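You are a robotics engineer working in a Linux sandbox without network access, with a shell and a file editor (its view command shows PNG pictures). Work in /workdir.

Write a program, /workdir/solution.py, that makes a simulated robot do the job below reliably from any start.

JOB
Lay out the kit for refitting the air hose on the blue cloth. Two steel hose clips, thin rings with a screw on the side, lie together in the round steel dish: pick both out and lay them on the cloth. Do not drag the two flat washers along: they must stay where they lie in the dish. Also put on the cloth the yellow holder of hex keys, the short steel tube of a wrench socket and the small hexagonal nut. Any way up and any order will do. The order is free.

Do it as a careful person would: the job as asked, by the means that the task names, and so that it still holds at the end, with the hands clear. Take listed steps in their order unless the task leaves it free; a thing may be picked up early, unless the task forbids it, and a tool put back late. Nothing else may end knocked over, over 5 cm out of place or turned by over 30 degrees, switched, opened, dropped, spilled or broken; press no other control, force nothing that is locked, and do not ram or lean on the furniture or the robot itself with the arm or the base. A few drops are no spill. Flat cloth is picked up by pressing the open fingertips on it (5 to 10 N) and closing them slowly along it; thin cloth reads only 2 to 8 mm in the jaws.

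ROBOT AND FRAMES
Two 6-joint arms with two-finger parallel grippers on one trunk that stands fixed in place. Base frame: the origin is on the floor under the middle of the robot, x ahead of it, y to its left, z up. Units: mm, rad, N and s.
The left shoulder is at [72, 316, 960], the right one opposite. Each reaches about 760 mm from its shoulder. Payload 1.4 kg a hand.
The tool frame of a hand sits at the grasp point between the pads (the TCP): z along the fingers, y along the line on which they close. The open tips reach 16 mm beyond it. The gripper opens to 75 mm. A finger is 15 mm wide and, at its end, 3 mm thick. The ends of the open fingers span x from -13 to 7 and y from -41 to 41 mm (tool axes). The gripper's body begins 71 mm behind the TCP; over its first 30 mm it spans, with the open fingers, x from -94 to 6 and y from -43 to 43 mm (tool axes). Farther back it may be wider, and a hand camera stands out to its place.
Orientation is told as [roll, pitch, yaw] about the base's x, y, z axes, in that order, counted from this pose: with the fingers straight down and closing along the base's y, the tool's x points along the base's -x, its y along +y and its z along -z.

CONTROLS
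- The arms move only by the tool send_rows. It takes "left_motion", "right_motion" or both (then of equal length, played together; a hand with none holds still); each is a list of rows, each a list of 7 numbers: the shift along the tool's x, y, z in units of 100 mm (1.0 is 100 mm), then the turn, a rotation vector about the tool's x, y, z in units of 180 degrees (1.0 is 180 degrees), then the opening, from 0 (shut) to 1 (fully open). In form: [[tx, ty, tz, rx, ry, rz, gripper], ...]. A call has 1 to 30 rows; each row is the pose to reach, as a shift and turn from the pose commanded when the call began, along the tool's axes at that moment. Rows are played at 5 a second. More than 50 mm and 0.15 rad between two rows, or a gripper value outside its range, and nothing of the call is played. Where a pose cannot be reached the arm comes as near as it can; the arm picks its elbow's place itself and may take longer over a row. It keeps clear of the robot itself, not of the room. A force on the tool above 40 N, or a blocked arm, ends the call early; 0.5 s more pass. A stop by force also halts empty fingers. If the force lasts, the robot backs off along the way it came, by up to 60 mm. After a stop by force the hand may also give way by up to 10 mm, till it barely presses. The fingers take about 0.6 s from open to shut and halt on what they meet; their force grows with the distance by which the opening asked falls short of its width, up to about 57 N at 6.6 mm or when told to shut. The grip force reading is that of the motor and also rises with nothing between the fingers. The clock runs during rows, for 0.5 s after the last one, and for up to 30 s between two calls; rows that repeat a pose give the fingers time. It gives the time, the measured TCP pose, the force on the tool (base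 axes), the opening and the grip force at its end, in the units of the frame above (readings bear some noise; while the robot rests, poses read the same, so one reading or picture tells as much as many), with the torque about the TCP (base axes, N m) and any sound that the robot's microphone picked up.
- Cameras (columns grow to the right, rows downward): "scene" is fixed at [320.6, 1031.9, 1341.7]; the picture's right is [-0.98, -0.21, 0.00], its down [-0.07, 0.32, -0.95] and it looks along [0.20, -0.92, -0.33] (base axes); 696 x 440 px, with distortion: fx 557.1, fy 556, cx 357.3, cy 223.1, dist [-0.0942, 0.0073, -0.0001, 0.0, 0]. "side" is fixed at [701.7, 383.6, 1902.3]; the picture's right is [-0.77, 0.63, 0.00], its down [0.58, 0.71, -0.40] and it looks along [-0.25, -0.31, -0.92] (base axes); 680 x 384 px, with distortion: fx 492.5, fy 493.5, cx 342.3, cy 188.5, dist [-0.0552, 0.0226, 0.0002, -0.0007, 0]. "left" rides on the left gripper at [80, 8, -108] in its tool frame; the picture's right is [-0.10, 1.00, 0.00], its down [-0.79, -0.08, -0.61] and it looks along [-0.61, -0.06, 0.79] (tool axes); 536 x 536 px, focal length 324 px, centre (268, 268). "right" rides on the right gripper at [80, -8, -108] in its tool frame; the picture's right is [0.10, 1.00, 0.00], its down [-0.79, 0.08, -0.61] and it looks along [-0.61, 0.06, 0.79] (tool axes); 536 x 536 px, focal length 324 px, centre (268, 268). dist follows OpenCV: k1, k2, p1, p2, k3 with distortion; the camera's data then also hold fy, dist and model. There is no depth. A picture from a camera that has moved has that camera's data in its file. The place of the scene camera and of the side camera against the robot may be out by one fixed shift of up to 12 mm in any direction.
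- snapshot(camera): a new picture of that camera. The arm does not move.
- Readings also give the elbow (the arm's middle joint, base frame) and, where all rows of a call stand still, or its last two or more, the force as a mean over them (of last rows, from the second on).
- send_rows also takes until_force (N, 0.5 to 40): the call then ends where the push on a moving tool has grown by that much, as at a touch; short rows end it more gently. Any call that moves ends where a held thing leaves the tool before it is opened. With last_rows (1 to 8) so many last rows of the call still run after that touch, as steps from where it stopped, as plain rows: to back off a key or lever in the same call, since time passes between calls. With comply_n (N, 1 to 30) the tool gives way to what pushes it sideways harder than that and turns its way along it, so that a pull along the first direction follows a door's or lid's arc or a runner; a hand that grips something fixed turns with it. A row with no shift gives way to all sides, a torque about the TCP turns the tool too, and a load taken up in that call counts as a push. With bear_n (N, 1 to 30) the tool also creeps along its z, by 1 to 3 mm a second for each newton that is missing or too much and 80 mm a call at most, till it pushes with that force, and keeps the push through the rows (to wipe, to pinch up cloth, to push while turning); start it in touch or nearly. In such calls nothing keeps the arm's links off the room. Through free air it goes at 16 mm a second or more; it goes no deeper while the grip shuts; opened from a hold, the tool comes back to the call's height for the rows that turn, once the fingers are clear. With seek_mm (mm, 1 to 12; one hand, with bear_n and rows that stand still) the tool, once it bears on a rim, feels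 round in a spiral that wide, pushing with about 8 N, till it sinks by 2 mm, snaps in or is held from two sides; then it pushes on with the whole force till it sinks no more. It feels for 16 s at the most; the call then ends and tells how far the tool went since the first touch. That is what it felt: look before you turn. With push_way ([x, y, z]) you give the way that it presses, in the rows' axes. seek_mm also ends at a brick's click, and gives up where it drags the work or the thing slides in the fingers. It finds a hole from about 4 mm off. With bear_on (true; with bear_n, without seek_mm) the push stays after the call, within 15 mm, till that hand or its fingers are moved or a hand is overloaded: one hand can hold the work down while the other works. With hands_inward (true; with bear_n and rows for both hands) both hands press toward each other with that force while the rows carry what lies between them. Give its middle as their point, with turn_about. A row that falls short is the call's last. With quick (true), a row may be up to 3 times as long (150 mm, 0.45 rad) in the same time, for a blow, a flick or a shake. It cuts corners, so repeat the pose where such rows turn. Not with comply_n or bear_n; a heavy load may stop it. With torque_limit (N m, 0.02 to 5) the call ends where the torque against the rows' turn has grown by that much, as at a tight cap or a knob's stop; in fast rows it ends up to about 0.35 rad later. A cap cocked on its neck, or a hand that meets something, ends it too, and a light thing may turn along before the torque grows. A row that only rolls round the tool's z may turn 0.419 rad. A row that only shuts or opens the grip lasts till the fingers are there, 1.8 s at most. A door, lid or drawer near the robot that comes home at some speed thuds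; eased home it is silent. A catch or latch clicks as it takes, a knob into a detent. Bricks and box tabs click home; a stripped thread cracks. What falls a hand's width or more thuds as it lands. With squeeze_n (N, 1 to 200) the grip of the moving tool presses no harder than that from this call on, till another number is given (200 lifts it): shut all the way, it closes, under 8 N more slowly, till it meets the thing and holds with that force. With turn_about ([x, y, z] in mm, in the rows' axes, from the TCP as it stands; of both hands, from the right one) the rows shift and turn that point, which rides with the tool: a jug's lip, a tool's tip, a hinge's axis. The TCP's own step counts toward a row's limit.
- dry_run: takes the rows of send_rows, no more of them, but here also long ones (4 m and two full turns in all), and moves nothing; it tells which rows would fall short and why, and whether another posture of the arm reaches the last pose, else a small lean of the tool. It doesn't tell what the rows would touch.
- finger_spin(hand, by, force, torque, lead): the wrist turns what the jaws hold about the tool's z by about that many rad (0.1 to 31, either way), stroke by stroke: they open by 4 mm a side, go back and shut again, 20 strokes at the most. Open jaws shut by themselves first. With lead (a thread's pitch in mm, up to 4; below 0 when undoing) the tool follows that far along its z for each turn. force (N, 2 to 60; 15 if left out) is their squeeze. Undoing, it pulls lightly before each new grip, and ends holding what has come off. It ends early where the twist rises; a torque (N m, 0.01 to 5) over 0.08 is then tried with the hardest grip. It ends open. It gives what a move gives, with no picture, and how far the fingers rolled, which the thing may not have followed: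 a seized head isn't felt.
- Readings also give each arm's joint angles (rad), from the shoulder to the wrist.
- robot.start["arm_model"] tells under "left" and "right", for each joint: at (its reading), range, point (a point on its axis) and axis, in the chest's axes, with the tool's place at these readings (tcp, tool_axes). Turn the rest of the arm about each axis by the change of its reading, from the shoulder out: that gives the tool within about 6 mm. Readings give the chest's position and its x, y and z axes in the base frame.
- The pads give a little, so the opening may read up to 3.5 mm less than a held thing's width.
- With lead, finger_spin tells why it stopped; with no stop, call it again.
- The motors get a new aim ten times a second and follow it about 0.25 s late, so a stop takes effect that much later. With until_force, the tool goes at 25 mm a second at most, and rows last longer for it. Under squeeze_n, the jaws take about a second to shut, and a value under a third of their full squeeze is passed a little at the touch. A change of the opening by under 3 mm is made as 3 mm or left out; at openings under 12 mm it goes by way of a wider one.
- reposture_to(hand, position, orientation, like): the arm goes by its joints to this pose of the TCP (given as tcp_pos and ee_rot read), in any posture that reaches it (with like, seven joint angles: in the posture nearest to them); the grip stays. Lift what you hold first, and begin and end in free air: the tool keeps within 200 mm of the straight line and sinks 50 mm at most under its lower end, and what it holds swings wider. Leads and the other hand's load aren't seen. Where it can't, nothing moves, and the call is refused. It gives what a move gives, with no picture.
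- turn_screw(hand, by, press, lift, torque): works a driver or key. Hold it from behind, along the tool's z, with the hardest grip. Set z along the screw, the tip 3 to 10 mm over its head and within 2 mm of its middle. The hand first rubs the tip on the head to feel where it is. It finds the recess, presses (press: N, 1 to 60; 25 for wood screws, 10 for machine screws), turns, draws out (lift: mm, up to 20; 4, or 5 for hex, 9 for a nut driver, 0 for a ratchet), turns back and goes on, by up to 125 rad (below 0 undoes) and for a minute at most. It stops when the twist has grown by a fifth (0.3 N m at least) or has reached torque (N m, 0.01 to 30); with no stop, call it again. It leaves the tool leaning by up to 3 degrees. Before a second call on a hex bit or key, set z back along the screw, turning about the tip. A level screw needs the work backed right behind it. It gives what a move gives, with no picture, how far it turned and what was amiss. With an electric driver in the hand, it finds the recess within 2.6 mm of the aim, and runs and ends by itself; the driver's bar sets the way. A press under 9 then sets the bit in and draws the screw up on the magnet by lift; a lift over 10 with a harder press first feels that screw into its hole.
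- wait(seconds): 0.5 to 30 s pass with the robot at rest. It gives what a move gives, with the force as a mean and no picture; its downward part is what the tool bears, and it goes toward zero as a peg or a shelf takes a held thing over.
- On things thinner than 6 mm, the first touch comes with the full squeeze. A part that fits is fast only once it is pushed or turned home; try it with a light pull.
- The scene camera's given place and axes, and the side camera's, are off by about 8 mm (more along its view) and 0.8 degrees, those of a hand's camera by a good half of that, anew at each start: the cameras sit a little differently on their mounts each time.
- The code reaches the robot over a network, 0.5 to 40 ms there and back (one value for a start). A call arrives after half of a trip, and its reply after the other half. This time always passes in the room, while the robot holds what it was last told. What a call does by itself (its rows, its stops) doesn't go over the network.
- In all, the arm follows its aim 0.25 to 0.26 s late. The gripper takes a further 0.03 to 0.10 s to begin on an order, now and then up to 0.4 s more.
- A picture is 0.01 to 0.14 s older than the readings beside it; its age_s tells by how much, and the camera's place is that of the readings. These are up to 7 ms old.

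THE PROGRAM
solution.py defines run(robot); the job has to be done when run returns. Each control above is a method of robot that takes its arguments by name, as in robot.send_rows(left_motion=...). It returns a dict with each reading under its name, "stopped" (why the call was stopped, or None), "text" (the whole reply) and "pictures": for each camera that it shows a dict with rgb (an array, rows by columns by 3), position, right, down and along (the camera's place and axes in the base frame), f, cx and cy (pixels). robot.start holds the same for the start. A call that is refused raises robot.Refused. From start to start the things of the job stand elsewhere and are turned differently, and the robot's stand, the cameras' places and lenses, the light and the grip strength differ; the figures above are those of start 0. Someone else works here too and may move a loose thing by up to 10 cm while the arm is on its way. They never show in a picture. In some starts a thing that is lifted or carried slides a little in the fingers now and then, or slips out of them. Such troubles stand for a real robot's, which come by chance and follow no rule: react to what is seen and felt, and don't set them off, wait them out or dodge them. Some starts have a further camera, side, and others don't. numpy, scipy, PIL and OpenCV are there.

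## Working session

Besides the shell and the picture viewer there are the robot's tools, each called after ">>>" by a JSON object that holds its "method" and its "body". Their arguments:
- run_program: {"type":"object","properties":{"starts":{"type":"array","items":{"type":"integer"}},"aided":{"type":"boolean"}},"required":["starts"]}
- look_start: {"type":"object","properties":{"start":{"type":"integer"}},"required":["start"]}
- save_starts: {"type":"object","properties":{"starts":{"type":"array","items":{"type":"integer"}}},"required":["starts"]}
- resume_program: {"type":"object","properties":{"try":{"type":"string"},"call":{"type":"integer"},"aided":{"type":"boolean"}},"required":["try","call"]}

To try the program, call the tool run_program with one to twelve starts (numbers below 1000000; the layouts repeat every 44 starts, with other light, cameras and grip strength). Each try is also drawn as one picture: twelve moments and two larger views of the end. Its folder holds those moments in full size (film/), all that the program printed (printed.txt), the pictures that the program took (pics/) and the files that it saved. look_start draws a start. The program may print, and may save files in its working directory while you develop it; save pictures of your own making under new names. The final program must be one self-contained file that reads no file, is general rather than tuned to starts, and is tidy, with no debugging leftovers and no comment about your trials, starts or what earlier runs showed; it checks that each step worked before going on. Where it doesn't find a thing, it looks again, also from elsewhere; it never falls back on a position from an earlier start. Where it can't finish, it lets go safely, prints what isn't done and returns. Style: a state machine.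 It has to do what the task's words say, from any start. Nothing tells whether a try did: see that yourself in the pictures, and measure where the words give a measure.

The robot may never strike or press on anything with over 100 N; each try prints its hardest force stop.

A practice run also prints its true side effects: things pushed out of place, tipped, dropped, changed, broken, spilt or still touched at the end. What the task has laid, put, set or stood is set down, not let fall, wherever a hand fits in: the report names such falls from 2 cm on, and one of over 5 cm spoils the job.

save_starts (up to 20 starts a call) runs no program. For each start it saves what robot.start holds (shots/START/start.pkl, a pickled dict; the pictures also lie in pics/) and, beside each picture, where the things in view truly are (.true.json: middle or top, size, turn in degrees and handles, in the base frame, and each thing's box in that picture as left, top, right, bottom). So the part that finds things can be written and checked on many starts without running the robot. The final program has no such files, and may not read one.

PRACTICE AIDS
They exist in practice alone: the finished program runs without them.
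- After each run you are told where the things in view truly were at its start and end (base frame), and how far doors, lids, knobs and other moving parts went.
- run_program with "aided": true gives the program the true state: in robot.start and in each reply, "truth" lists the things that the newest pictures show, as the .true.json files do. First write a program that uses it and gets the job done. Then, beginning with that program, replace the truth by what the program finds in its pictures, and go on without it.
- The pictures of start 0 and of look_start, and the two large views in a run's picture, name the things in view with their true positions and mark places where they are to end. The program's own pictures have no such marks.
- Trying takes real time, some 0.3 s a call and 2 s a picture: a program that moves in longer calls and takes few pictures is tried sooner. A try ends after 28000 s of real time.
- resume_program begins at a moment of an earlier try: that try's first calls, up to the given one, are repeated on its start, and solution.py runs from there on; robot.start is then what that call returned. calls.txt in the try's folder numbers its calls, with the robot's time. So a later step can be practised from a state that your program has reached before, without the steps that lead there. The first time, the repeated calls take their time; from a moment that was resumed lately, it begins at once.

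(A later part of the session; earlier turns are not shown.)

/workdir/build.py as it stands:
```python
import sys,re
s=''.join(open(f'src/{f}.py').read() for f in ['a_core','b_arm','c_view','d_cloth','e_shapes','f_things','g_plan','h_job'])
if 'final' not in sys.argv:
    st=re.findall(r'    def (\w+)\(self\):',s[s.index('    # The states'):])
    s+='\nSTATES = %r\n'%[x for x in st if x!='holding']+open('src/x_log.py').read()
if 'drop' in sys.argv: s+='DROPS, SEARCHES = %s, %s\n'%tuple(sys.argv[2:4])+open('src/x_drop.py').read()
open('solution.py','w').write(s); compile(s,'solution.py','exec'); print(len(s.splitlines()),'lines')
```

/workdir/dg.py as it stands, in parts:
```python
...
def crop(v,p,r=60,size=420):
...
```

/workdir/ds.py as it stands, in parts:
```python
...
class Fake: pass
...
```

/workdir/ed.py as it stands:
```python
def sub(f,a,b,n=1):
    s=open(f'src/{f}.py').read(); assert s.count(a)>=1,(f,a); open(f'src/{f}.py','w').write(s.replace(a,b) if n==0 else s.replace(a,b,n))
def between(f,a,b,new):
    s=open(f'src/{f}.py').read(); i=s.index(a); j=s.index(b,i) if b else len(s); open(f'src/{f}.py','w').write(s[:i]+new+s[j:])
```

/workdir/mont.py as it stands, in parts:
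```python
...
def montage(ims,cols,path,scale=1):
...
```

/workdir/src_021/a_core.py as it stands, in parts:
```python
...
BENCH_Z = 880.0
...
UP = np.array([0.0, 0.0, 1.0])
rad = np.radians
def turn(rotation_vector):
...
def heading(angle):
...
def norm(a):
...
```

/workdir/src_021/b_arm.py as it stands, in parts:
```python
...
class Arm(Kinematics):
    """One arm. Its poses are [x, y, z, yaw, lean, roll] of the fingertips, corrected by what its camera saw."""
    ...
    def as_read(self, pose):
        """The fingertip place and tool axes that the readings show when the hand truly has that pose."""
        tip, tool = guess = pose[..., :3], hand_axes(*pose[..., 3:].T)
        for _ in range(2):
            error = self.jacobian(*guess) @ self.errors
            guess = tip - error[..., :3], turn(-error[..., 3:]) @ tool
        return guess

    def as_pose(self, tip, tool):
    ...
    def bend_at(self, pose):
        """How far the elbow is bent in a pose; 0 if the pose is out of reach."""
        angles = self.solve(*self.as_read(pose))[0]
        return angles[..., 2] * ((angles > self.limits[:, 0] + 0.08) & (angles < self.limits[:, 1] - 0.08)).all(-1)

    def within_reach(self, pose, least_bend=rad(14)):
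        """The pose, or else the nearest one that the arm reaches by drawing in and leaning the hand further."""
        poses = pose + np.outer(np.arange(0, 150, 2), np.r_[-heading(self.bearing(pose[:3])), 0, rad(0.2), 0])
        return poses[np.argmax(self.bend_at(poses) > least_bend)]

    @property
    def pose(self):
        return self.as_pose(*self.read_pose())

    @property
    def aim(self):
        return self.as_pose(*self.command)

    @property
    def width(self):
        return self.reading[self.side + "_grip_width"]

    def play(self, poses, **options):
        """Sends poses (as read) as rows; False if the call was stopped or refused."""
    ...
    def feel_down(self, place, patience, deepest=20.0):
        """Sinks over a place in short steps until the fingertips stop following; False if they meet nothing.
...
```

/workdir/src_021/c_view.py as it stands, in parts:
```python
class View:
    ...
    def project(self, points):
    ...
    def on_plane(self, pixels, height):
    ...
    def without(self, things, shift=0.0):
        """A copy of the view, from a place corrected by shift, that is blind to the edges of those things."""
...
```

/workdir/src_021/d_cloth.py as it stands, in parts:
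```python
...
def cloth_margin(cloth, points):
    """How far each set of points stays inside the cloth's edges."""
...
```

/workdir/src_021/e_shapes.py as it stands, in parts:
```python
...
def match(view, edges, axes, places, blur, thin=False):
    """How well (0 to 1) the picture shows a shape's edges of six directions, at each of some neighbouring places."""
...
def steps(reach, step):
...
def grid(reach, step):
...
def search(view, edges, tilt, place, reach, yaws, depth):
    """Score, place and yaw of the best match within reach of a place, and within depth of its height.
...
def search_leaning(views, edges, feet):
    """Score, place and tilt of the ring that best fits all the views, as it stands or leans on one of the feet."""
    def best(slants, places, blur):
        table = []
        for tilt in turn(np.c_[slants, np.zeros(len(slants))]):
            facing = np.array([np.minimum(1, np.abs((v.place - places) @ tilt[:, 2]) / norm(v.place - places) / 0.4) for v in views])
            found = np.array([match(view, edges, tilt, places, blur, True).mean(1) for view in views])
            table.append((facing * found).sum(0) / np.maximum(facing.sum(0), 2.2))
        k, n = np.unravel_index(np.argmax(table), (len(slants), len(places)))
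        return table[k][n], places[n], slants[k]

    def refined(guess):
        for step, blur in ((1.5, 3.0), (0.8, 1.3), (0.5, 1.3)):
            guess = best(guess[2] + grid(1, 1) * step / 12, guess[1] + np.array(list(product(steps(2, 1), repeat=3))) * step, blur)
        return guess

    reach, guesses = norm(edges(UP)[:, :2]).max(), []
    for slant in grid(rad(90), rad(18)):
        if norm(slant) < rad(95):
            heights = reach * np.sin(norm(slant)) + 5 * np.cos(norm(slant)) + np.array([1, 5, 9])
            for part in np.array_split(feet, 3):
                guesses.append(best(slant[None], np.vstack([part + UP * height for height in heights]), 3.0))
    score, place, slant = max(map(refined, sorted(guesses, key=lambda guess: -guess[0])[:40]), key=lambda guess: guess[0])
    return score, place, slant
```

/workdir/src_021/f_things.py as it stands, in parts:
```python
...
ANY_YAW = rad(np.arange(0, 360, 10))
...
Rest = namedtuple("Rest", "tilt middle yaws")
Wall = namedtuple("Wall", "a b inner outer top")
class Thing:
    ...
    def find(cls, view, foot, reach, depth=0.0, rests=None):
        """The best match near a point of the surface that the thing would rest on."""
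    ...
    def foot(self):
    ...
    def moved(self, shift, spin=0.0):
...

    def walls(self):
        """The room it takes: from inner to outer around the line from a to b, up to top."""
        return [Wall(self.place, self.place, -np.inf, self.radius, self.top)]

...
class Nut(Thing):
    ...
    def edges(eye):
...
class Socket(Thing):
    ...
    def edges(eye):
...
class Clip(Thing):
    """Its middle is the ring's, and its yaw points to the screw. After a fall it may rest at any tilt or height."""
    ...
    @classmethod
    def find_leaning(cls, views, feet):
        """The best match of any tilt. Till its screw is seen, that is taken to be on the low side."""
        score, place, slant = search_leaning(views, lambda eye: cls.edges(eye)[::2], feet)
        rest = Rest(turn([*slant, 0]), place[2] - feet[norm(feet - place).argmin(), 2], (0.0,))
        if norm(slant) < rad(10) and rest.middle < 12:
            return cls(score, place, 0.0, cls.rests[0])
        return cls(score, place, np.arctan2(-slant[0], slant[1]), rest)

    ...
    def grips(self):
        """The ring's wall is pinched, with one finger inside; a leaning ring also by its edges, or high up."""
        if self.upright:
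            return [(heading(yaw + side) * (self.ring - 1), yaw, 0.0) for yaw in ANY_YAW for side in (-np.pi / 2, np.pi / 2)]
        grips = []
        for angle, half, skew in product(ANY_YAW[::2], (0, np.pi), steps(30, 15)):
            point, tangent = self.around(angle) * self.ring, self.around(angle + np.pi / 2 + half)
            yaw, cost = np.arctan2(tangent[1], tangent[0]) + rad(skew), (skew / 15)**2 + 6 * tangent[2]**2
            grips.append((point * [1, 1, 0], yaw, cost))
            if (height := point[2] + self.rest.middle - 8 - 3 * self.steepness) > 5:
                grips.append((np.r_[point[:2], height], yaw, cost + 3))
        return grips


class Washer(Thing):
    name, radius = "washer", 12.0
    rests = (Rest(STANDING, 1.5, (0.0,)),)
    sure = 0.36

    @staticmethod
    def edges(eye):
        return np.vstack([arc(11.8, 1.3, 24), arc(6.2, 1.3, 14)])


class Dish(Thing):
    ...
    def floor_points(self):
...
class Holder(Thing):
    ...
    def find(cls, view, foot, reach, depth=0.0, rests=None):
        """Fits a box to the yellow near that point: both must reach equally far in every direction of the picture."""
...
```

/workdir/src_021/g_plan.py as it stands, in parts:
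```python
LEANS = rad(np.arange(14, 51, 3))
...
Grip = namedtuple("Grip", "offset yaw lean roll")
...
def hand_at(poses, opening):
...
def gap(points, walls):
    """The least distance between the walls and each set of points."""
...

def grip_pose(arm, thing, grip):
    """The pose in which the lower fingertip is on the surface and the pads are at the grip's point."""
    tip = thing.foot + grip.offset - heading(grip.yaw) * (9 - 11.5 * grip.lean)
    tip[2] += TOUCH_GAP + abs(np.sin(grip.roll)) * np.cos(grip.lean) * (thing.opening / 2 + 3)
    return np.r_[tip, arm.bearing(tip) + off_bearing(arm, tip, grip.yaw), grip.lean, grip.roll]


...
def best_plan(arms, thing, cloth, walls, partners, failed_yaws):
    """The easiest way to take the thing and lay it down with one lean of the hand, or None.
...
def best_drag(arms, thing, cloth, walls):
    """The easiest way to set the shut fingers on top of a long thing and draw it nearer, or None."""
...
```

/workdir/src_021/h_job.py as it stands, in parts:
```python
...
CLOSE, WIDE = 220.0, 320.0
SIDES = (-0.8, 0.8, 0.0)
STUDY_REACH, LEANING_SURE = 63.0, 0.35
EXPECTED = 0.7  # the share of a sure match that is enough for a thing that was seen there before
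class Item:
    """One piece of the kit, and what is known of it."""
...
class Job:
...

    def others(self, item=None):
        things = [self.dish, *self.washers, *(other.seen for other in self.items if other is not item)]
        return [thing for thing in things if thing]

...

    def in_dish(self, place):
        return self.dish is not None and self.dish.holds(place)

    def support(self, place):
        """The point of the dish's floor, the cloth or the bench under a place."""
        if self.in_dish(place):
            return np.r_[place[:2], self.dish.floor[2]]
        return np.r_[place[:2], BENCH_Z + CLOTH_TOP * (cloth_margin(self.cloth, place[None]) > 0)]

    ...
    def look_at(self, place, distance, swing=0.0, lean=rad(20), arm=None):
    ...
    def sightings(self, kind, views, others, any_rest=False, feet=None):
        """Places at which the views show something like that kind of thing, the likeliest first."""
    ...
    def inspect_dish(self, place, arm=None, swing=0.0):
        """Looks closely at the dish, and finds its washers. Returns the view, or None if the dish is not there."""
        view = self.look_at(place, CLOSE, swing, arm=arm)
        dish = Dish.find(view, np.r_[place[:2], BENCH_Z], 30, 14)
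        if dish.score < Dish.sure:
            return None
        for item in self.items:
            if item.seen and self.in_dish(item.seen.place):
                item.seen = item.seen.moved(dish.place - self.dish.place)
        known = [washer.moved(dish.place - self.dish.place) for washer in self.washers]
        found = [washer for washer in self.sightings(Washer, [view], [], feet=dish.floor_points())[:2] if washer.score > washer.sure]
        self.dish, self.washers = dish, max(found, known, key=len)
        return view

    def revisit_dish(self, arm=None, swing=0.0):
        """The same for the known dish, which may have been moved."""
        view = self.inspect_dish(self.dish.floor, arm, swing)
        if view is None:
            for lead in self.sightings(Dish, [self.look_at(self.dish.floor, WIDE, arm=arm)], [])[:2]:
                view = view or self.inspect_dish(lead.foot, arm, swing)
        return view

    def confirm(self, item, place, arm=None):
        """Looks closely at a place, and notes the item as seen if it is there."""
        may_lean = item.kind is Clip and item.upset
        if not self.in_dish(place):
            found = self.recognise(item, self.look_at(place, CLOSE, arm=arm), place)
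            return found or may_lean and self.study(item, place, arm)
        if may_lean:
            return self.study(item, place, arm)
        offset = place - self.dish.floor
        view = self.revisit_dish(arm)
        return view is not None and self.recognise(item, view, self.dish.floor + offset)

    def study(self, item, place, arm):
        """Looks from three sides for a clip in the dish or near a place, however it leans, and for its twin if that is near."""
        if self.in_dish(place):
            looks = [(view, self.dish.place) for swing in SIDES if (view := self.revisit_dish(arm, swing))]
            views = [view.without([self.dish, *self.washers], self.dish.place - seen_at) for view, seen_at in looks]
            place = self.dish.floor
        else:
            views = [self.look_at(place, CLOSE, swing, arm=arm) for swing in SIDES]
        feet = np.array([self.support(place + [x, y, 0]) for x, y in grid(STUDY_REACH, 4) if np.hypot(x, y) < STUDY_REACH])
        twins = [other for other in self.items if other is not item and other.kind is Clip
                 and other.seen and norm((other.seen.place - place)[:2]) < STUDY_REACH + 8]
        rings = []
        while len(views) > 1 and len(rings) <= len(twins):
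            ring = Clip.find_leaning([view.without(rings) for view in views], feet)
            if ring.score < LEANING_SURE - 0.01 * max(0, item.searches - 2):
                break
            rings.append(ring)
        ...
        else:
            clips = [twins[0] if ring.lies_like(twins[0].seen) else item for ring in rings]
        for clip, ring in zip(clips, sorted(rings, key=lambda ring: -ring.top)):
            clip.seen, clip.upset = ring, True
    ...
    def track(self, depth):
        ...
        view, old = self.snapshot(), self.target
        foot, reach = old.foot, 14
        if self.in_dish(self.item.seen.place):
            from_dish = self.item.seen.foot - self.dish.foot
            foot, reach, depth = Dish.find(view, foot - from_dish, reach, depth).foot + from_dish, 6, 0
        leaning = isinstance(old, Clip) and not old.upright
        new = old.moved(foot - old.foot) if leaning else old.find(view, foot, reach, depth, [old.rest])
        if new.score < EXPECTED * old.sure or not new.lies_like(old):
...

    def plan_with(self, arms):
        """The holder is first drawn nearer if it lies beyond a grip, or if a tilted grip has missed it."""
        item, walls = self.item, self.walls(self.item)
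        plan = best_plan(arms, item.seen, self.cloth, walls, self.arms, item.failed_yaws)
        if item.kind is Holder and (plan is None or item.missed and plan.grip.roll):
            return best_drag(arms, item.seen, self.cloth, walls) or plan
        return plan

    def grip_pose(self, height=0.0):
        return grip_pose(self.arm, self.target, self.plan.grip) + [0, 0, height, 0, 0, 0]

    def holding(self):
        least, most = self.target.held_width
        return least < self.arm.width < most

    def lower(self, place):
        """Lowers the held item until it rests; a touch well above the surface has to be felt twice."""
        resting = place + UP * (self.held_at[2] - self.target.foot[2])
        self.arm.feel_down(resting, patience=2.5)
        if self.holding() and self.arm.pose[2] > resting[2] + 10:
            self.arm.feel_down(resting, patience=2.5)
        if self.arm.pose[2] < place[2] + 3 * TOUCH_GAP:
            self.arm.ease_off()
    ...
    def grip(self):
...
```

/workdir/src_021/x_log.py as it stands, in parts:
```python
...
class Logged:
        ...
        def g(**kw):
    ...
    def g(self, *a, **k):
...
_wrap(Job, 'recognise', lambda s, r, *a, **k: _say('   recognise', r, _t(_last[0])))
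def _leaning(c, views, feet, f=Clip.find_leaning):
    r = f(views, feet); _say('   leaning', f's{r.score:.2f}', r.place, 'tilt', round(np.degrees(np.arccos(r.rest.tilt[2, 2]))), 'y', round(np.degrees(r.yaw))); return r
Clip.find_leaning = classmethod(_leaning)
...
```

```bash
cd /workdir; cat > p1.py <<'EOF'
from ed import *
between('h_job','        dish = Dish.find(view, np.r_[place[:2], BENCH_Z], 30, 14)','        self.dish, self.washers = dish','''        dish = Dish.find(view, np.r_[place[:2], BENCH_Z], 30, 14)
        found = [washer for washer in self.sightings(Washer, [view], [], feet=dish.floor_points())[:2] if washer.score > washer.sure]
        shift = dish.place - (self.dish or dish).place
        if dish.score < Dish.sure * (EXPECTED if self.dish and norm(shift[:2]) < 12 else 1 if found else 1.3):
            return None
        for item in self.items:
            if item.seen and self.in_dish(item.seen.place):
                item.seen = item.seen.moved(shift)
        known = [washer.moved(shift) for washer in self.washers]
''')
sub('h_job','''            for lead in self.sightings(Dish, [self.look_at(self.dish.floor, WIDE, arm=arm)], [])[:2]:
                view = view or self.inspect_dish(lead.foot, arm, swing)
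''','''            for lead in self.sightings(Dish, [self.look_at(self.dish.floor, WIDE, arm=arm)], [])[:2]:
                if view is None and norm(lead.place - self.dish.place) < 130:
                    view = self.inspect_dish(lead.foot, arm, swing)
''')
sub('h_job','''    def support(self, place):''','''    def at_dish(self, place):
        return self.dish is not None and norm((place - self.dish.place)[:2]) < Dish.radius + Clip.radius

    def support(self, place):''')
between('h_job','    def study(self, item, place, arm):','        twins = [','''    def study(self, item, place, arm):
        """Looks from three sides for a clip in the dish or near a place, however it leans, and for its twin if that is near."""
        if self.at_dish(place):
            looks = [(view, self.dish.place) for swing in SIDES if (view := self.revisit_dish(arm, swing))]
            views = [view.without([self.dish, *self.washers], self.dish.place - seen_at) for view, seen_at in looks]
            place, rim = self.dish.floor if self.in_dish(place) else place, self.dish.rim_points()
        else:
            views, rim = [self.look_at(place, CLOSE, swing, arm=arm) for swing in SIDES], []
        feet = np.array([self.support(place + [x, y, 0]) for x, y in grid(STUDY_REACH, 4) if np.hypot(x, y) < STUDY_REACH] + rim)
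''')
sub('h_job','Clip.find_leaning([view.without(rings) for view in views], feet)','Clip.find_leaning([view.without(rings) for view in views], feet, self.support)')
sub('h_job','key=lambda ring: -ring.top)','key=lambda ring: -ring.score - ring.top / 250)')
sub('h_job','''        foot, reach = old.foot, 14
        if self.in_dish(self.item.seen.place):''','''        foot, reach = old.foot, 14
        leaning = isinstance(old, Clip) and not old.upright
        if (self.at_dish if leaning else self.in_dish)(self.item.seen.place):''')
sub('h_job','''        leaning = isinstance(old, Clip) and not old.upright
        new = ''','''        new = ''')
between('h_job','        self.arm.feel_down(resting, patience=2.5)','        if self.arm.pose[2] < place[2] + 3','''        for _ in range(2):
            self.arm.feel_down(resting, patience=2.5, deepest=resting[2] - place[2] + 18)
            if not self.holding() or self.arm.pose[2] < resting[2] + 10:
                break
''')
sub('f_things','def find_leaning(cls, views, feet):','def find_leaning(cls, views, feet, support):')
sub('f_things','place[2] - feet[norm(feet - place).argmin(), 2]','place[2] - support(place)[2]')
sub('f_things','''    def walls(self):
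        return [Wall(self.place, self.place, self.floor_radius''','''    def rim_points(self):
        return [self.place + heading(yaw) * radius + UP * 19 for radius in (65, 73, 81) for yaw in rad(np.arange(0, 360, 3))]

    def walls(self):
        return [Wall(self.place, self.place, self.floor_radius''')
sub('e_shapes','''    score, place, slant = max(map(refined, sorted(guesses, key=lambda guess: -guess[0])[:40]), key=lambda guess: guess[0])
    return score, place, slant
''','''    guesses.sort(key=lambda guess: -guess[0])
    return max(map(refined, guesses[:40]), key=lambda guess: guess[0] - 0.03 * norm(guess[2]))
''')
sub('x_log','def _leaning(c, views, feet, f=Clip.find_leaning):\n    r = f(views, feet)','def _leaning(c, views, feet, support, f=Clip.find_leaning):\n    r = f(views, feet, support)')
EOF
python3 p1.py; python3 build.py; sed -n 156,170p runs/021_start36/trace.txt; ls t4[5-9].py t5*.py | xargs grep -l "leaning"
```

```text
1546 lines
[207] == choose Clip right t=305.9
[207] == search Clip right t=305.9
[209]    sightings Washer s0.37 [582.6  -3.7 898.2] y0; Washer s0.27 [522.5 -46.9 898.2] y0
[209]    dish True Dish s0.44 [544.1  -3.2 884.2] y0
[211]    sightings Washer s0.72 [506.9 -15.  898.6] y0; Washer s0.29 [586.5  -5.7 898.6] y0; Washer s0.22 [537.1 -36.3 898.6] y0
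[211]    dish True Dish s0.41 [546.3  -3.4 884.6] y0
[213]    sightings Washer s0.48 [504.7 -12.7 899.4] y0; Washer s0.47 [583.3  -3.9 899.4] y0; Washer s0.31 [537.3 -50.7 899.4] y0
[213]    dish True Dish s0.41 [544.9  -2.9 885.4] y0
[213]    leaning s0.59 [555.1 -43.2 911.9] tilt 3 y 0
[213]    leaning s0.41 [543.2 -41.4 903.4] tilt 0 y 0
[213] == choose Clip right t=314.3
[213] == finish Clip right t=314.3
[216]    sightings Washer s0.60 [583.4  -2.3 894. ] y0; Washer s0.45 [505.2 -11.3 894. ] y0
[216]    dish True Dish s0.59 [544.9  -1.5 880. ] y0
[217] cpu 74.499719081
t48.py
```

```bash
cd /workdir; cat > t56.py <<'EOF'
from dg import *
import time,re
from multiprocessing import Pool
class J(Job):
    def __init__(s): pass
def state(f,V,L,n):
    """job at the study that ended with call n"""
    ids=[i for i in V if i<=n][-3:]; j=J(); v=V[ids[0]]
    r=Fake(); r.start=L[0]; j.arms=[Arm(r,h) for h in('left','right')]
    for a in j.arms: a.errors,a.camera_shift,a.white=L[n]['cal'][a.side]
    d=L[ids[0]-1]['target'][3]; j.dish=Dish(1,d+UP*21,0,Dish.rests[0])
    T=[t for i in ids for t in V[i].truth]
    tr=open(f+'/trace.txt').read(); j.cloth=np.array([float(x) for x in re.search(r'cloth \[([^\]]*)\]',tr).group(1).split()])
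    j.washers=[Washer(1,j.dish.floor+[x,y,1.5],0,Washer.rests[0]) for x,y in((39,-1),(-39,-10))]
    j.items=[Item(Clip),Item(Clip)]; it=iter(ids); j.look_at=lambda *a,**k: V[next(it,ids[-1])]
    return j,ids,T
def one(a):
    f,n=a; V,L=views(f); j,ids,T=state(f,V,L,n)
    C={tuple(t['centre']):t for t in T if t['name']=='hose clip'}; D=[t for t in T if 'dish' in t['name']]
    if not D or not C: return ''
    D=np.array(D[0]['centre'])*[1,1,0]
    c=V[ids[-1]]; aim=c.on_plane(np.array([268,150.]),894)
    C=[t for t in C.values() if norm((t['centre']-D)[:2])<100]
    if not C or norm((aim-D)[:2])>60: return ''
    if len(C)>1: j.items[1].seen=Clip(1,j.dish.floor+UP*6,0,Clip.rests[0])
    t0=time.time(); j.study(j.items[0],j.dish.floor,None); dt=time.time()-t0
    o=j.dish.foot-UP*880
    s=' '.join('s%.2f(%d,%d,%d t%d)'%(i.seen.score,*(i.seen.place-o),np.degrees(np.arccos(i.seen.rest.tilt[2,2]))) for i in j.items if i.seen)
    P=[best_plan(j.arms,i.seen,j.cloth,j.walls(i),j.arms,[]) if i.seen else None for i in j.items]
    return f'{f[5:]}[{n}] {dt:.0f}s {s} | '+' '.join('(%d,%d,%d t%d)'%(*(t['centre']-D),t['tilt']) for t in C)+' | '+' '.join('-' if p is None else '%.0f/z%.0f'%(p.cost,p.grip.offset[2]) for p in P)
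if __name__=='__main__':
    A=[]
    for f in sorted(sum([glob.glob('runs/'+a) for a in sys.argv[1:]],[])):
        N=sorted({int(x) for x in re.findall(r'\[(\d+)\] +leaning',open(f+'/trace.txt').read())})
        A+=[(f,n) for n in N if not(f.endswith('021_start29') and n>170)]
    with Pool(3) as p:
        for s in p.imap(one,A):
            if s: print(s,flush=True)
EOF
nproc; time python3 t56.py '021_*'
```

```text
2
021_start29[82] 33s s0.53(6,-38,897 t0) s0.52(7,23,897 t0) | (1,-40,900 t0) (0,22,900 t0) | 6/z0 9/z0
021_start29[88] 33s s0.60(4,21,898 t0) s0.53(5,-39,897 t0) | (1,-40,900 t0) (0,22,900 t0) | 8/z0 6/z0
021_start35[122] 33s s0.50(5,-22,898 t0) | (-1,-87,899 t91) (0,-23,900 t0) | - 5/z0
021_start35[128] 34s s0.51(5,-22,897 t0) | (-1,-87,899 t91) (0,-23,900 t0) | - 5/z0
021_start36[91] 35s s0.58(5,22,898 t0) s0.56(-1,-40,897 t0) | (-6,-40,900 t0) (0,22,900 t0) | 7/z0 5/z0
021_start36[125] 35s s0.60(9,-40,906 t4) s0.42(-1,-38,898 t0) | (-6,-39,900 t0) (5,-42,909 t2) | 13/z5 -
021_start36[131] 36s s0.59(9,-40,906 t4) s0.40(-21,-47,913 t69) | (-6,-39,900 t0) (5,-42,909 t2) | - 11/z27
021_start36[181] 36s s0.60(10,-40,906 t3) s0.38(-2,-38,898 t0) | (-6,-39,900 t0) (6,-42,909 t2) | - -
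021_start36[187] 34s s0.58(10,-40,906 t3) s0.42(-24,-47,913 t102) | (-6,-39,900 t0) (6,-42,909 t2) | - 11/z28
021_start36[213] 35s s0.59(10,-40,906 t3) s0.41(-1,-38,898 t0) | (-6,-39,900 t0) (6,-42,909 t2) | - -
021_start38[82] 35s s0.59(5,22,898 t0) s0.54(0,-31,897 t0) | (-5,-31,900 t0) (0,22,900 t0) | 9/z0 9/z0
021_start38[88] 33s s0.61(5,22,898 t0) s0.57(0,-31,898 t0) | (-5,-31,900 t0) (0,22,900 t0) | 9/z0 10/z0
021_start38[123] 36s s0.45(6,-42,905 t21) s0.36(0,-30,904 t23) | (-5,-31,900 t0) (3,-44,907 t23) | - -
021_start38[129] 35s s0.47(5,-42,906 t22) s0.44(0,-30,898 t0) | (-5,-31,900 t0) (3,-44,907 t23) | 11/z11 -
021_start38[176] 19s s0.49(2,-30,897 t0) | (-3,-30,900 t0) | 3/z0 -
021_start40[84] 32s s0.57(6,22,898 t0) s0.57(0,-30,897 t0) | (-5,-31,899 t175) (0,22,900 t0) | 8/z0 10/z0
021_start40[125] 35s s0.48(29,-46,913 t51) s0.54(-1,-28,897 t0) | (-6,-29,899 t175) (27,-48,913 t55) | 10/z24 4/z0
021_start40[173] 17s s0.54(-3,-24,898 t0) | (-8,-25,899 t175) | 2/z0 -
021_start41[81] 34s s0.62(4,22,899 t0) s0.51(3,-38,899 t0) | (1,-39,900 t0) (0,22,900 t0) | 8/z0 6/z0
021_start41[87] 30s s0.55(5,22,898 t0) s0.42(4,-37,899 t0) | (1,-39,900 t0) (0,22,900 t0) | 9/z0 5/z0
021_start41[173] 16s s0.61(4,22,898 t0) | (0,22,900 t0) | 7/z0 -
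real	4m26.071s
user	8m38.882s
sys	0m1.285s
```

```bash
cd /workdir; cat > p2.py <<'EOF'
from ed import *
between('h_job','    def others(self, item=None):','    def in_dish(','''    def others(self, *items):
        things = [self.dish, *self.washers, *(other.seen for other in self.items if other not in items)]
        return [thing for thing in things if thing]

    def walls(self, *items):
        return [wall for thing in self.others(*items) for wall in thing.walls()]

    def clips_near(self, place, reach):
        return [item for item in self.items if item.kind is Clip and item.seen and norm((item.seen.place - place)[:2]) < reach]

''')
between('h_job','        twins = [other for other in self.items if other is not item and other.kind is Clip','        rings = []','''        twins = [other for other in self.clips_near(place, STUDY_REACH + 8) if other is not item]
''')
between('h_job','    def plan_with(self, arms):','    def grip_pose(','''    def plan_with(self, arms):
        """A holder that cannot be gripped is drawn nearer. A hemmed-in clip may brush its twin, or is taken across its ring."""
        def planned():
            return best_plan(arms, item.seen, self.cloth, walls, self.arms, item.failed_yaws)

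        item, walls = self.item, self.walls(self.item)
        plan = planned()
        if item.kind is Holder and (plan is None or item.missed and plan.grip.roll):
            plan = best_drag(arms, item.seen, self.cloth, walls) or plan
        if item.kind is Clip and plan is None:
            walls = self.walls(*self.clips_near(item.seen.place, 2 * Clip.ring))
            if (plan := planned()) is None:
                item.seen = SpannedClip(**vars(item.seen))
                plan = planned()
        return plan

''')
between('f_things','            grips.append((point * [1, 1, 0], yaw, cost))','class Washer','''            height = point[2] + self.rest.middle - 8 - 3 * self.steepness
            if not self.raised:
                grips.append((point * [1, 1, 0], yaw, cost))
            if self.raised or height > 5:
                grips.append((np.r_[point[:2], max(height, 2)], yaw, cost + 3))
        return grips


class SpannedClip(Clip):
    """A clip that is taken from outside, across the level diameter of its ring."""
    opening, held_width, nudge = 64.0, (34.0, 58.0), 0.0

    def grips(self):
        level = np.abs(heading(ANY_YAW + np.pi / 2) @ self.rest.tilt[:, 2]) < 0.18
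        return [(UP * max(0.0, self.rest.middle - 14), yaw, 0.0) for yaw in ANY_YAW[level]]


''')
sub('f_things','''    @property
    def opening(self):''','''    @property
    def raised(self):
        return self.rest.middle - self.ring * self.steepness > 9

    @property
    def opening(self):''')
sub('f_things','if norm(slant) < rad(10) and rest.middle < 12:','if norm(slant) < rad(10) and rest.middle < 10:')
EOF
python3 p2.py; python3 build.py
cat > t57.py <<'EOF'
from t56 import *
def show(f,n,place=None,twin=True):
    f='runs/'+f; V,L=views(f); j,ids,T=state(f,V,L,n)
    if twin: j.items[1].seen=Clip(1,j.dish.floor+UP*6,0,Clip.rests[0])
    j.study(j.items[0],j.dish.floor if place is None else j.dish.foot+place,None); o=j.dish.foot-UP*880; s=f'{f} {n}'
    for i in j.items:
        if i.seen:
            j.item=i; p=j.plan_with(j.arms)
            s+='\n   %s s%.2f(%d,%d,%d t%d y%d) '%(type(i.seen).__name__,i.seen.score,*(i.seen.place-o),np.degrees(np.arccos(i.seen.rest.tilt[2,2])),np.degrees(i.seen.yaw))+str(p and (round(p.cost),p.arm.side,p.grip.offset,np.degrees(p.grip[1:])))
    return s
def show1(a): return show(*a)
if __name__=='__main__':
  with Pool(2) as p:
    for s in p.imap(show1,[('021_start36',131),('021_start36',187),('021_start36',213),('021_start38',123),('021_start29',124),('021_start35',122,np.array([0,-87,0]),False)]): print(s)
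EOF
time python3 t57.py
```

```text
1571 lines
runs/021_start36 131
   Clip s0.59(9,-40,906 t4 y150) (29, 'left', array([16.6, 15.1,  2.9]), array([-50.1,  47. ,   0. ]))
   Clip s0.40(-21,-47,913 t69 y164) (11, 'right', array([ 3.7, -3.3, 27.2]), array([57.8, 32. ,  0. ]))
runs/021_start36 187
   Clip s0.58(10,-40,906 t3 y210) (27, 'left', array([17.5, 14.2,  3.4]), array([-50.,  44.,   0.]))
   Clip s0.42(-24,-47,913 t102 y-10) (11, 'right', array([ 3.6,  0.5, 27.6]), array([67.1, 32. ,  0. ]))
runs/021_start36 213
   Clip s0.59(10,-40,906 t3 y200) (12, 'right', array([-8.4, 19.3,  4.9]), array([30., 32.,  0.]))
   Clip s0.41(-1,-38,898 t0 y170) (5, 'right', array([-1.4, 20.4,  0. ]), array([10., 32.,  0.]))
runs/021_start38 123
   Clip s0.45(6,-42,905 t21 y210) (8, 'right', array([-14.3,  14.3,   0. ]), array([48.8, 26. ,  0. ]))
   Clip s0.36(0,-30,904 t23 y170) (7, 'right', array([-6.5, 15.9,  0. ]), array([17.1, 29. ,  0. ]))
runs/021_start29 124
   Clip s0.61(6,-65,922 t57 y39) (20, 'left', array([-10.2,  -8.7,  55.3]), array([-50.5,  50. ,   0. ]))
   Clip s0.53(2,-40,899 t0 y10) (16, 'right', array([ 4.6, 19.6,  0. ]), array([340.,  50.,   0.]))
runs/021_start35 122
   SpannedClip s0.36(5,-82,896 t87 y-94) None
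real	1m15.400s
user	2m23.480s
sys	0m0.769s
```

```bash
cd /workdir; cat > t58.py <<'EOF'
from t56 import *
f='runs/021_start29'; V,L=views(f); ids=[i for i in V if i<=124][-3:]
print([[ (t['centre'],t['tilt']) for t in V[i].truth if t['name']=='hose clip'] for i in ids])
d=L[123]['target'][3]; ims=[crop(V[i],d+[0,-50,30],80,400) for i in ids]
f='runs/021_start35'; V,L=views(f); j,ids,T=state(f,V,L,122)
d=L[121]['target'][3]; ims+=[crop(V[i],d+[0,-70,20],80,400) for i in ids]
montage(ims,3,'mine/m.png',1.0)
th=SpannedClip(.4,j.dish.foot+[5,-82,16],rad(-94),Rest(turn([rad(87),0,0]),16.0,(0.,)))
for dy in (-82,-87):
  th.place[1]=j.dish.place[1]+dy
  for arm in j.arms:
    for lean in LEANS[::4]:
        G=[Grip(o,y,lean,0.) for o,y,c in th.grips()]; P=np.array([grip_pose(arm,th,g) for g in G])
        print(dy,arm.side,round(np.degrees(lean)),np.degrees([g.yaw for g in G]),np.degrees(arm.bend_at(P)),gap(hand_at(P,64),j.dish.walls()),gap(hand_at(P,64),th.walls()[1:]))
EOF
python3 t58.py
```

```text
[[([551.0, -40.0, 900.0], 0), ([551.0, -66.0, 928.0], 8)], [([551.0, -40.0, 900.0], 0), ([551.0, -66.0, 928.0], 8)], [([551.0, -40.0, 900.0], 0), ([551.0, -66.0, 928.0], 8)]]
-82 left 14 [ 80.  90. 100. 260. 270. 280.] [0. 0. 0. 0. 0. 0.] [-4.8 -2.6 -2.9 -4.8 -3.  -2.5] [10.4 10.9 10.4 10.4 10.9 10.4]
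-82 left 26 [ 80.  90. 100. 260. 270. 280.] [0. 0. 0. 0. 0. 0.] [-4.2  0.9 -0.8 -4.9 -2.3 -4.1] [10.4 10.9 10.4 10.4 10.9 10.4]
-82 left 38 [ 80.  90. 100. 260. 270. 280.] [0. 0. 0. 0. 0. 0.] [-3.8  2.   0.2 -4.9 -3.7 -4.8] [10.3 10.9 10.3 10.3 10.9 10.3]
-82 left 50 [ 80.  90. 100. 260. 270. 280.] [0. 0. 0. 0. 0. 0.] [-4.3  1.5 -0.3 -5.7 -5.1 -5.8] [10.3 10.9 10.3 10.3 10.9 10.3]
-82 right 14 [ 80.  90. 100. 260. 270. 280.] [0. 0. 0. 0. 0. 0.] [-4.8 -2.6 -2.9 -4.8 -3.  -2.5] [10.4 10.9 10.4 10.4 10.9 10.4]
-82 right 26 [ 80.  90. 100. 260. 270. 280.] [12.3  0.   0.   0.   0.   0. ] [-4.2  0.9 -0.8 -4.9 -2.3 -4.1] [10.4 10.9 10.4 10.4 10.9 10.4]
-82 right 38 [ 80.  90. 100. 260. 270. 280.] [39.4 21.6  0.   0.   0.   0. ] [-3.8  2.   0.2 -4.9 -3.7 -4.8] [10.3 10.9 10.3 10.3 10.9 10.3]
-82 right 50 [ 80.  90. 100. 260. 270. 280.] [54.3 36.3  0.   0.   0.   0. ] [-4.3  1.5 -0.3 -5.7 -5.1 -5.8] [10.3 10.9 10.3 10.3 10.9 10.3]
-87 left 14 [ 80.  90. 100. 260. 270. 280.] [0. 0. 0. 0. 0. 0.] [-3.4  2.1  0.  -2.9  1.7 -0.4] [10.4 10.9 10.4 10.4 10.9 10.4]
-87 left 26 [ 80.  90. 100. 260. 270. 280.] [0. 0. 0. 0. 0. 0.] [-0.2  5.7  3.6 -3.6 -2.1 -3. ] [10.4 10.9 10.4 10.4 10.9 10.4]
-87 left 38 [ 80.  90. 100. 260. 270. 280.] [0. 0. 0. 0. 0. 0.] [ 0.9  6.7  4.7 -5.1 -2.8 -2.9] [10.3 10.9 10.3 10.3 10.9 10.3]
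-87 left 50 [ 80.  90. 100. 260. 270. 280.] [0. 0. 0. 0. 0. 0.] [ 0.4  6.2  4.2 -5.4 -3.1 -5.1] [10.3 10.9 10.3 10.3 10.9 10.3]
-87 right 14 [ 80.  90. 100. 260. 270. 280.] [0. 0. 0. 0. 0. 0.] [-3.4  2.1  0.  -2.9  1.7 -0.4] [10.4 10.9 10.4 10.4 10.9 10.4]
-87 right 26 [ 80.  90. 100. 260. 270. 280.] [14.8  0.   0.   0.   0.   0. ] [-0.2  5.7  3.6 -3.6 -2.1 -3. ] [10.4 10.9 10.4 10.4 10.9 10.4]
-87 right 38 [ 80.  90. 100. 260. 270. 280.] [39.9 22.5  0.   0.   0.   0. ] [ 0.9  6.7  4.7 -5.1 -2.8 -2.9] [10.3 10.9 10.3 10.3 10.9 10.3]
-87 right 50 [ 80.  90. 100. 260. 270. 280.] [54.4 36.4  0.   0.   0.   0. ] [ 0.4  6.2  4.2 -5.4 -3.1 -5.1] [10.3 10.9 10.3 10.3 10.9 10.3]
```

View /workdir/mine/m.png

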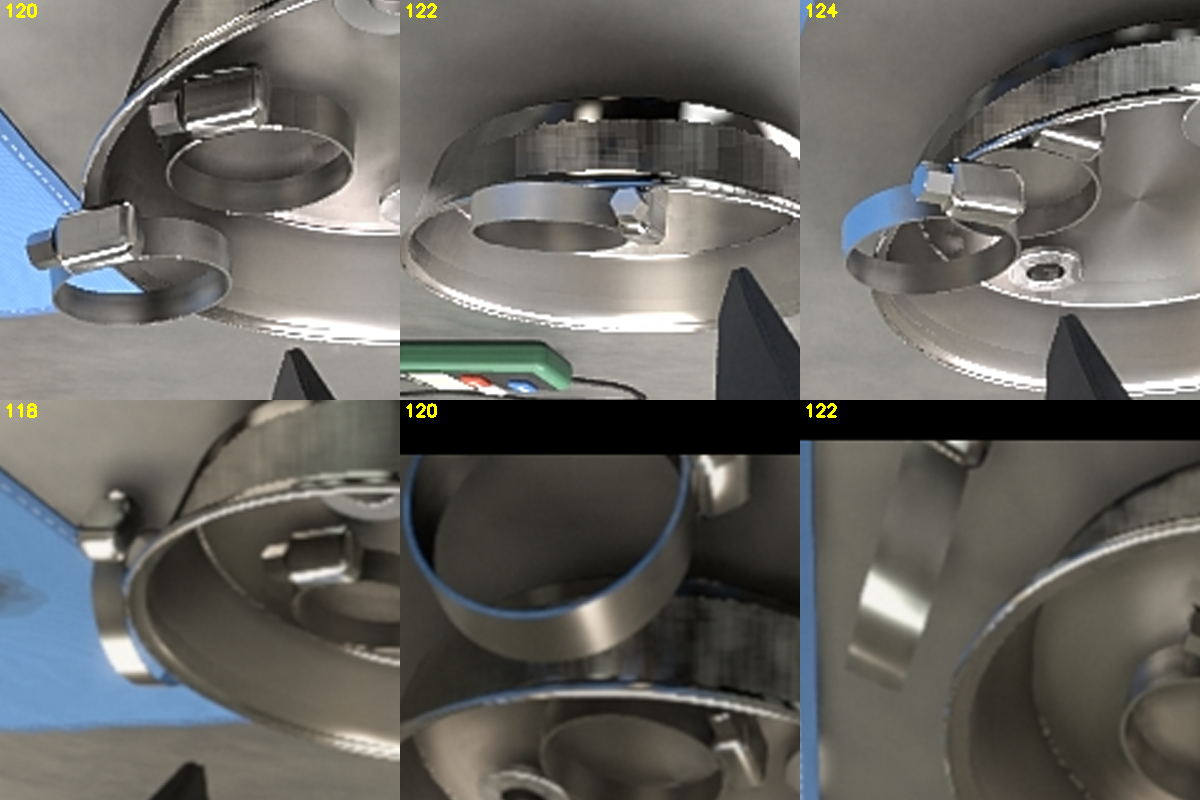

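```bash
cd /workdir; cat > t59.py <<'EOF'
from t56 import *
f='runs/021_start29'; V,L=views(f); j,ids,T=state(f,V,L,124)
got=[]
o=Clip.find_leaning.__func__
def fl(c,views,feet,sup):
    r=o(c,views,feet,sup); got.append((views,r)); return r
Clip.find_leaning=classmethod(fl)
j.study(j.items[0],j.dish.floor,None)
views,r=got[0]; print(r.score,r.place-j.dish.foot,r.rest.tilt[:,2])
e=lambda eye: Clip.edges(eye)[::2]
P=r.place+np.array(list(product(steps(6,1),repeat=3)))
ims=[]
best=None
for sl in grid(rad(16),rad(4)):
    t=turn([*sl,0]); S=np.array([match(v,e,t,P,1.3,True).mean(1) for v in views]); k=S.mean(0).argmax()
    if best is None or S.mean(0)[k]>best[0]: best=(S.mean(0)[k],S[:,k],P[k],t,sl)
print(best[0],best[1]*100,best[2]-j.dish.foot,np.degrees(best[4]),[match(v,e,r.rest.tilt,r.place[None],1.3,True).mean(1)*100 for v in views])
for v in views:
    im=crop(v,r.place,60,400); c=v.project(r.place)
    for t,p,col in((r.rest.tilt,r.place,(255,0,0)),(best[3],best[2],(0,255,0))):
        for q in (v.project(Clip.edges(UP)[:,:3]@t.T+p)-c)*400/2/60+200: cv2.circle(im,tuple(int(x) for x in q),2,col,-1)
    ims.append(im); print(v.place-r.place)
montage(ims,3,'mine/m.png',1.0)
EOF
python3 t59.py
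```

```text
0.531888418863376 [  2.8 -40.6  19.5] [0. 0. 1.]
0.5187715303723532 [52.6 51.1 52. ] [  7.8 -34.6  13.5] [ 4. -4.] [array([51.1]), array([50.9]), array([44.4])]
[-137.6 -113.6  130.9]
[-137.6 -113.7  130.9]
[-136.3 -112.4  130.6]
```

View /workdir/mine/m.png

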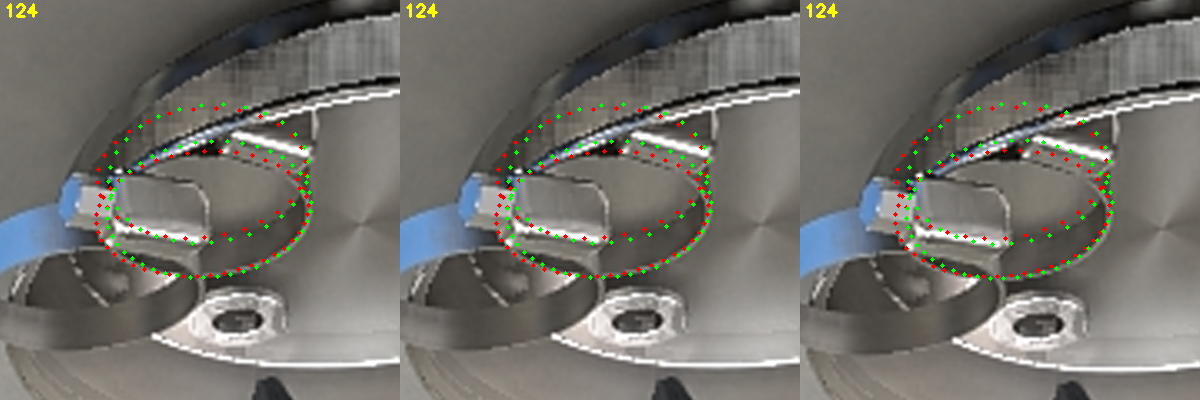

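```bash
cd /workdir; grep -n "^\[1[12][0-9]\]" runs/021_start29/trace.txt | cut -c1-170; cat > t60.py <<'EOF'
from t56 import *
f='runs/021_start29'; V,L=views(f); j,ids,T=state(f,V,L,124); print(j.dish.foot)
for i in ids:
    d=Dish.find(V[i],np.r_[j.dish.foot[:2],880],30,14); print(i,d.score,d.foot,V[i].place-j.dish.foot)
EOF
python3 t60.py
```

```text
77:[111]    width 0.0 pose [567.7 -96.3 973.7  12.1  37.7  -0. ] stopped None
78:[111] == put_back Clip right t=154.1
79:[111] == let_go Clip right t=154.1
80:[114] == check_cloth Clip right t=159.1
81:[116]    cloth [ 606.  -200.9    0.1] [-88]
82:[116] == choose Clip right t=160.8
83:[116] == search Clip right t=160.8
84:[118]    recognise False Clip s0.01 [571.9 -83.  880. ] y0
85:[124]    leaning s0.37 [561.2 -36.3 902.2] tilt 0 y 0
86:[124]    leaning s0.31 [549.5 -45.  908.4] tilt 0 y 0
87:[124] == choose Clip right t=170.6
88:[124] == search Clip right t=170.6
89:[126]    sightings Clip s0.30 [616.  -39.3 880. ] y0; Clip s0.18 [ 568.2 -109.5  882. ] y0 LYING
90:[126] == search Clip right t=179.1
91:[128]    dish False Dish s0.52 [553.7   1.6 885.7] y0
[553.7   1.6 885.7]
120 0.17017112028718823 [552.9   2.8 885.7] [-165.2  -18.8  119.5]
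122 0.4073865470816398 [555.7  -5.6 883.4] [ -49.2 -259.3  120.4]
124 0.41325516136240736 [553.8   0.1 885.8] [-134.8 -155.8  150.4]
```

```bash
cd /workdir; python3 build.py drop 0 5; grep -n "" runs/021_start35/calls.txt | sed -n 76,82p | cut -c1-150;  grep -n "" runs/021_start29/calls.txt | sed -n 114,119p | cut -c1-150; grep -n "" runs/021_start36/calls.txt | sed -n 117,122p | cut -c1-150
```

```text
1589 lines
76:76 99.3 s send_rows
77:77 101.0 s send_rows
78:78 101.0 s snapshot
79:79 102.8 s send_rows
80:80 102.8 s snapshot
81:81 105.2 s send_rows
82:82 105.2 s snapshot
114:114 159.1 s send_rows
115:115 160.8 s send_rows
116:116 160.8 s snapshot
117:117 162.6 s send_rows
118:118 162.6 s snapshot
119:119 164.9 s send_rows
117:117 159.2 s send_rows
118:118 161.1 s send_rows
119:119 161.1 s snapshot
120:120 163.4 s send_rows
121:121 163.4 s snapshot
122:122 166.9 s send_rows
```

>>> {"method": "resume_program", "body": {"try": "021_start35", "call": 77, "aided": true}}

```text
start 35: the program ran to its end; ended at 513 s after 229 calls; force stops 0; side effects: none; picture: runs/022_start35/film.png
truly, at the start (base frame, mm): hose clip middle [550.0, -20.0, 900.0], turned -90.0 degrees; shop cloth middle [600.0, -200.0, 881.0], its own corners [[491.0, -112.0, 881.0], [513.0, -309.0, 881.0], [710.0, -289.0, 883.0], [689.0, -90.0, 881.0]], 100% lying open; hose clip middle [550.0, 22.0, 900.0], turned -90.0 degrees; nut middle [477.0, 122.0, 884.0], turned 76.0 degrees; socket middle [423.0, -145.0, 894.0], turned 108.0 degrees; hex key set middle [580.0, -356.0, 894.0], turned 147.0 degrees; washer middle [590.0, 0.0, 895.0], turned -90.0 degrees; washer middle [510.0, -10.0, 895.0], turned -90.0 degrees; steel parts dish middle [550.0, 0.0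, 901.0], turned -90.0 degrees; data key middle [681.0, 300.0, 907.0], slid to -0.0 (shut 0.0, open 2.0); read key middle [711.0, 317.0, 907.0], slid to -0.0 (shut 0.0, open 2.0); erase key middle [711.0, 283.0, 907.0], slid to -0.0 (shut 0.0, open 2.0); fault code reader middle [723.0, 300.0, 891.0], turned -90.0 degrees
truly, at the end (base frame, mm): hose clip middle [549.0, -87.0, 899.0], turned -1.0 degrees; shop cloth middle [601.0, -200.0, 881.0], its own corners [[493.0, -110.0, 881.0], [513.0, -308.0, 881.0], [711.0, -289.0, 883.0], [691.0, -91.0, 881.0]], 100% lying open; hose clip middle [561.0, -152.0, 887.0], turned -82.0 degrees; nut middle [477.0, 122.0, 884.0], turned 76.0 degrees; socket middle [423.0, -145.0, 894.0], turned 108.0 degrees; hex key set middle [580.0, -356.0, 894.0], turned 147.0 degrees; washer middle [590.0, 0.0, 895.0], turned -90.0 degrees; washer middle [510.0, -10.0, 895.0], turned -90.0 degrees; cross-head screwdriver middle [642.0, -568.0, 893.0], turned -82.0 degrees
truly, parts that move: data key slides from 0 (shut) to 2 (open) mm: -0 at the start, -0 to -0 on the way, -0 at the end; read key slides from 0 (shut) to 2 (open) mm: -0 at the start, -0 to -0 on the way, -0 at the end; erase key slides from 0 (shut) to 2 (open) mm: -0 at the start, -0 to -0 on the way, -0 at the end
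Not done: a hose clip is not on the cloth.
```

```bash
cd /workdir; python3 tr.py '022_*'; grep -n "leaning\|sightings Clip\|plan" runs/022_start35/trace.txt | cut -c1-200
```

```text
022_start35 FIND_CLOTH[4] c(605,-207) FIND_DISH[39] LEAN.52t0[53] LEAN.30t14[53] rec-Cl.08[56] LEAN.34t19[62] rec-Cl.18[65] LEAN.25t72[71] LEAN.52t0[102] LEAN.32t0[102] rec-Cl.07[105] LEAN.17t42[111] rec-Cl.14[113] LEAN.31t15[119] rec-Cl.04[122] LEAN.27t54[128] rec-Cl0.01[156] LEAN.25t95[162] LEAN.56t0[168] LEAN.32t61[168] rec-Cl.11[170] LEAN.41t27[176] 
  Clip/r[176] LEAN.57t0[182] p7.1 d f-0 w2.7 f-0 c(607,-208) 
  fin[225] t=497.9
8:[41]    sightings Clip s0.61 [560.9  19.  892.7] y0
16:[43]    sightings Clip s0.27 [ 717.9 -536.8  880. ] y0; Clip s0.40 [508.8 -38.3 893.3] y0; Clip s0.26 [650.2 488.7 880. ] y0; Clip s0.20 [ 671.8 -116.   882. ] y0
27:[53]    leaning s0.52 [561.6  18.7 897.9] tilt 0 y 0
28:[53]    leaning s0.30 [516.9 -20.8 892.8] tilt 14 y 80
32:[62]    leaning s0.34 [ 741.1 -544.7  901.3] tilt 19 y 68
36:[71]    leaning s0.25 [643.8 482.1 897.8] tilt 72 y 154
39:[96]    sightings Clip s0.38 [294.4 508.  880. ] y0; Clip s0.34 [663.9 277.7 880. ] y0; Clip s0.35 [ 587.8 -377.7  880. ] y0 LYING; Clip s0.30 [584.2 658.3 880. ] y0 LYING
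47:[102]    leaning s0.52 [560.1  17.7 903.3] tilt 0 y 0
48:[102]    leaning s0.32 [552.3  18.8 904. ] tilt 0 y 0
52:[111]    leaning s0.17 [314.2 555.4 904.9] tilt 42 y -16
56:[119]    leaning s0.31 [693.5 289.5 896.4] tilt 15 y -75
60:[128]    leaning s0.27 [ 603.3 -375.7  896.7] tilt 54 y 85
63:[154]    sightings Clip s0.43 [314.3  12.  880. ] y0 LYING; Clip s0.32 [ 633.4 -634.   880. ] y0 LYING; Clip s0.35 [552.9 -99.7 882. ] y0 LYING; Clip s0.30 [632.6 464.3 880. ] y0 LYING
66:[162]    leaning s0.25 [300.   26.4 904. ] tilt 95 y -161
75:[168]    leaning s0.56 [558.8  17.8 903.3] tilt 0 y 0
76:[168]    leaning s0.32 [515.5 -38.4 929.1] tilt 61 y 152
80:[176]    leaning s0.41 [ 657.5 -658.1  892.1] tilt 27 y 129
89:[182]    leaning s0.57 [559.4  17.6 903.1] tilt 0 y 0
90:[182]    plan 7.1  out [-1.6  1.9  0. ] grip [  1.7 -16.9   0. ] [10. 38.  0.] spot [ 572.  -179.5  882.    13.2   38.     0. ]
```

```bash
cd /workdir; cat > p3.py <<'EOF'
from ed import *
sub('h_job','''        may_lean = item.kind is Clip and item.upset
''','''        on_its_way = self.at_dish(place) or cloth_margin(self.cloth, place[None]) > -80
        may_lean = item.kind is Clip and item.upset and on_its_way
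''')
EOF
python3 p3.py; python3 build.py drop 2 4
```

```text
1590 lines
```

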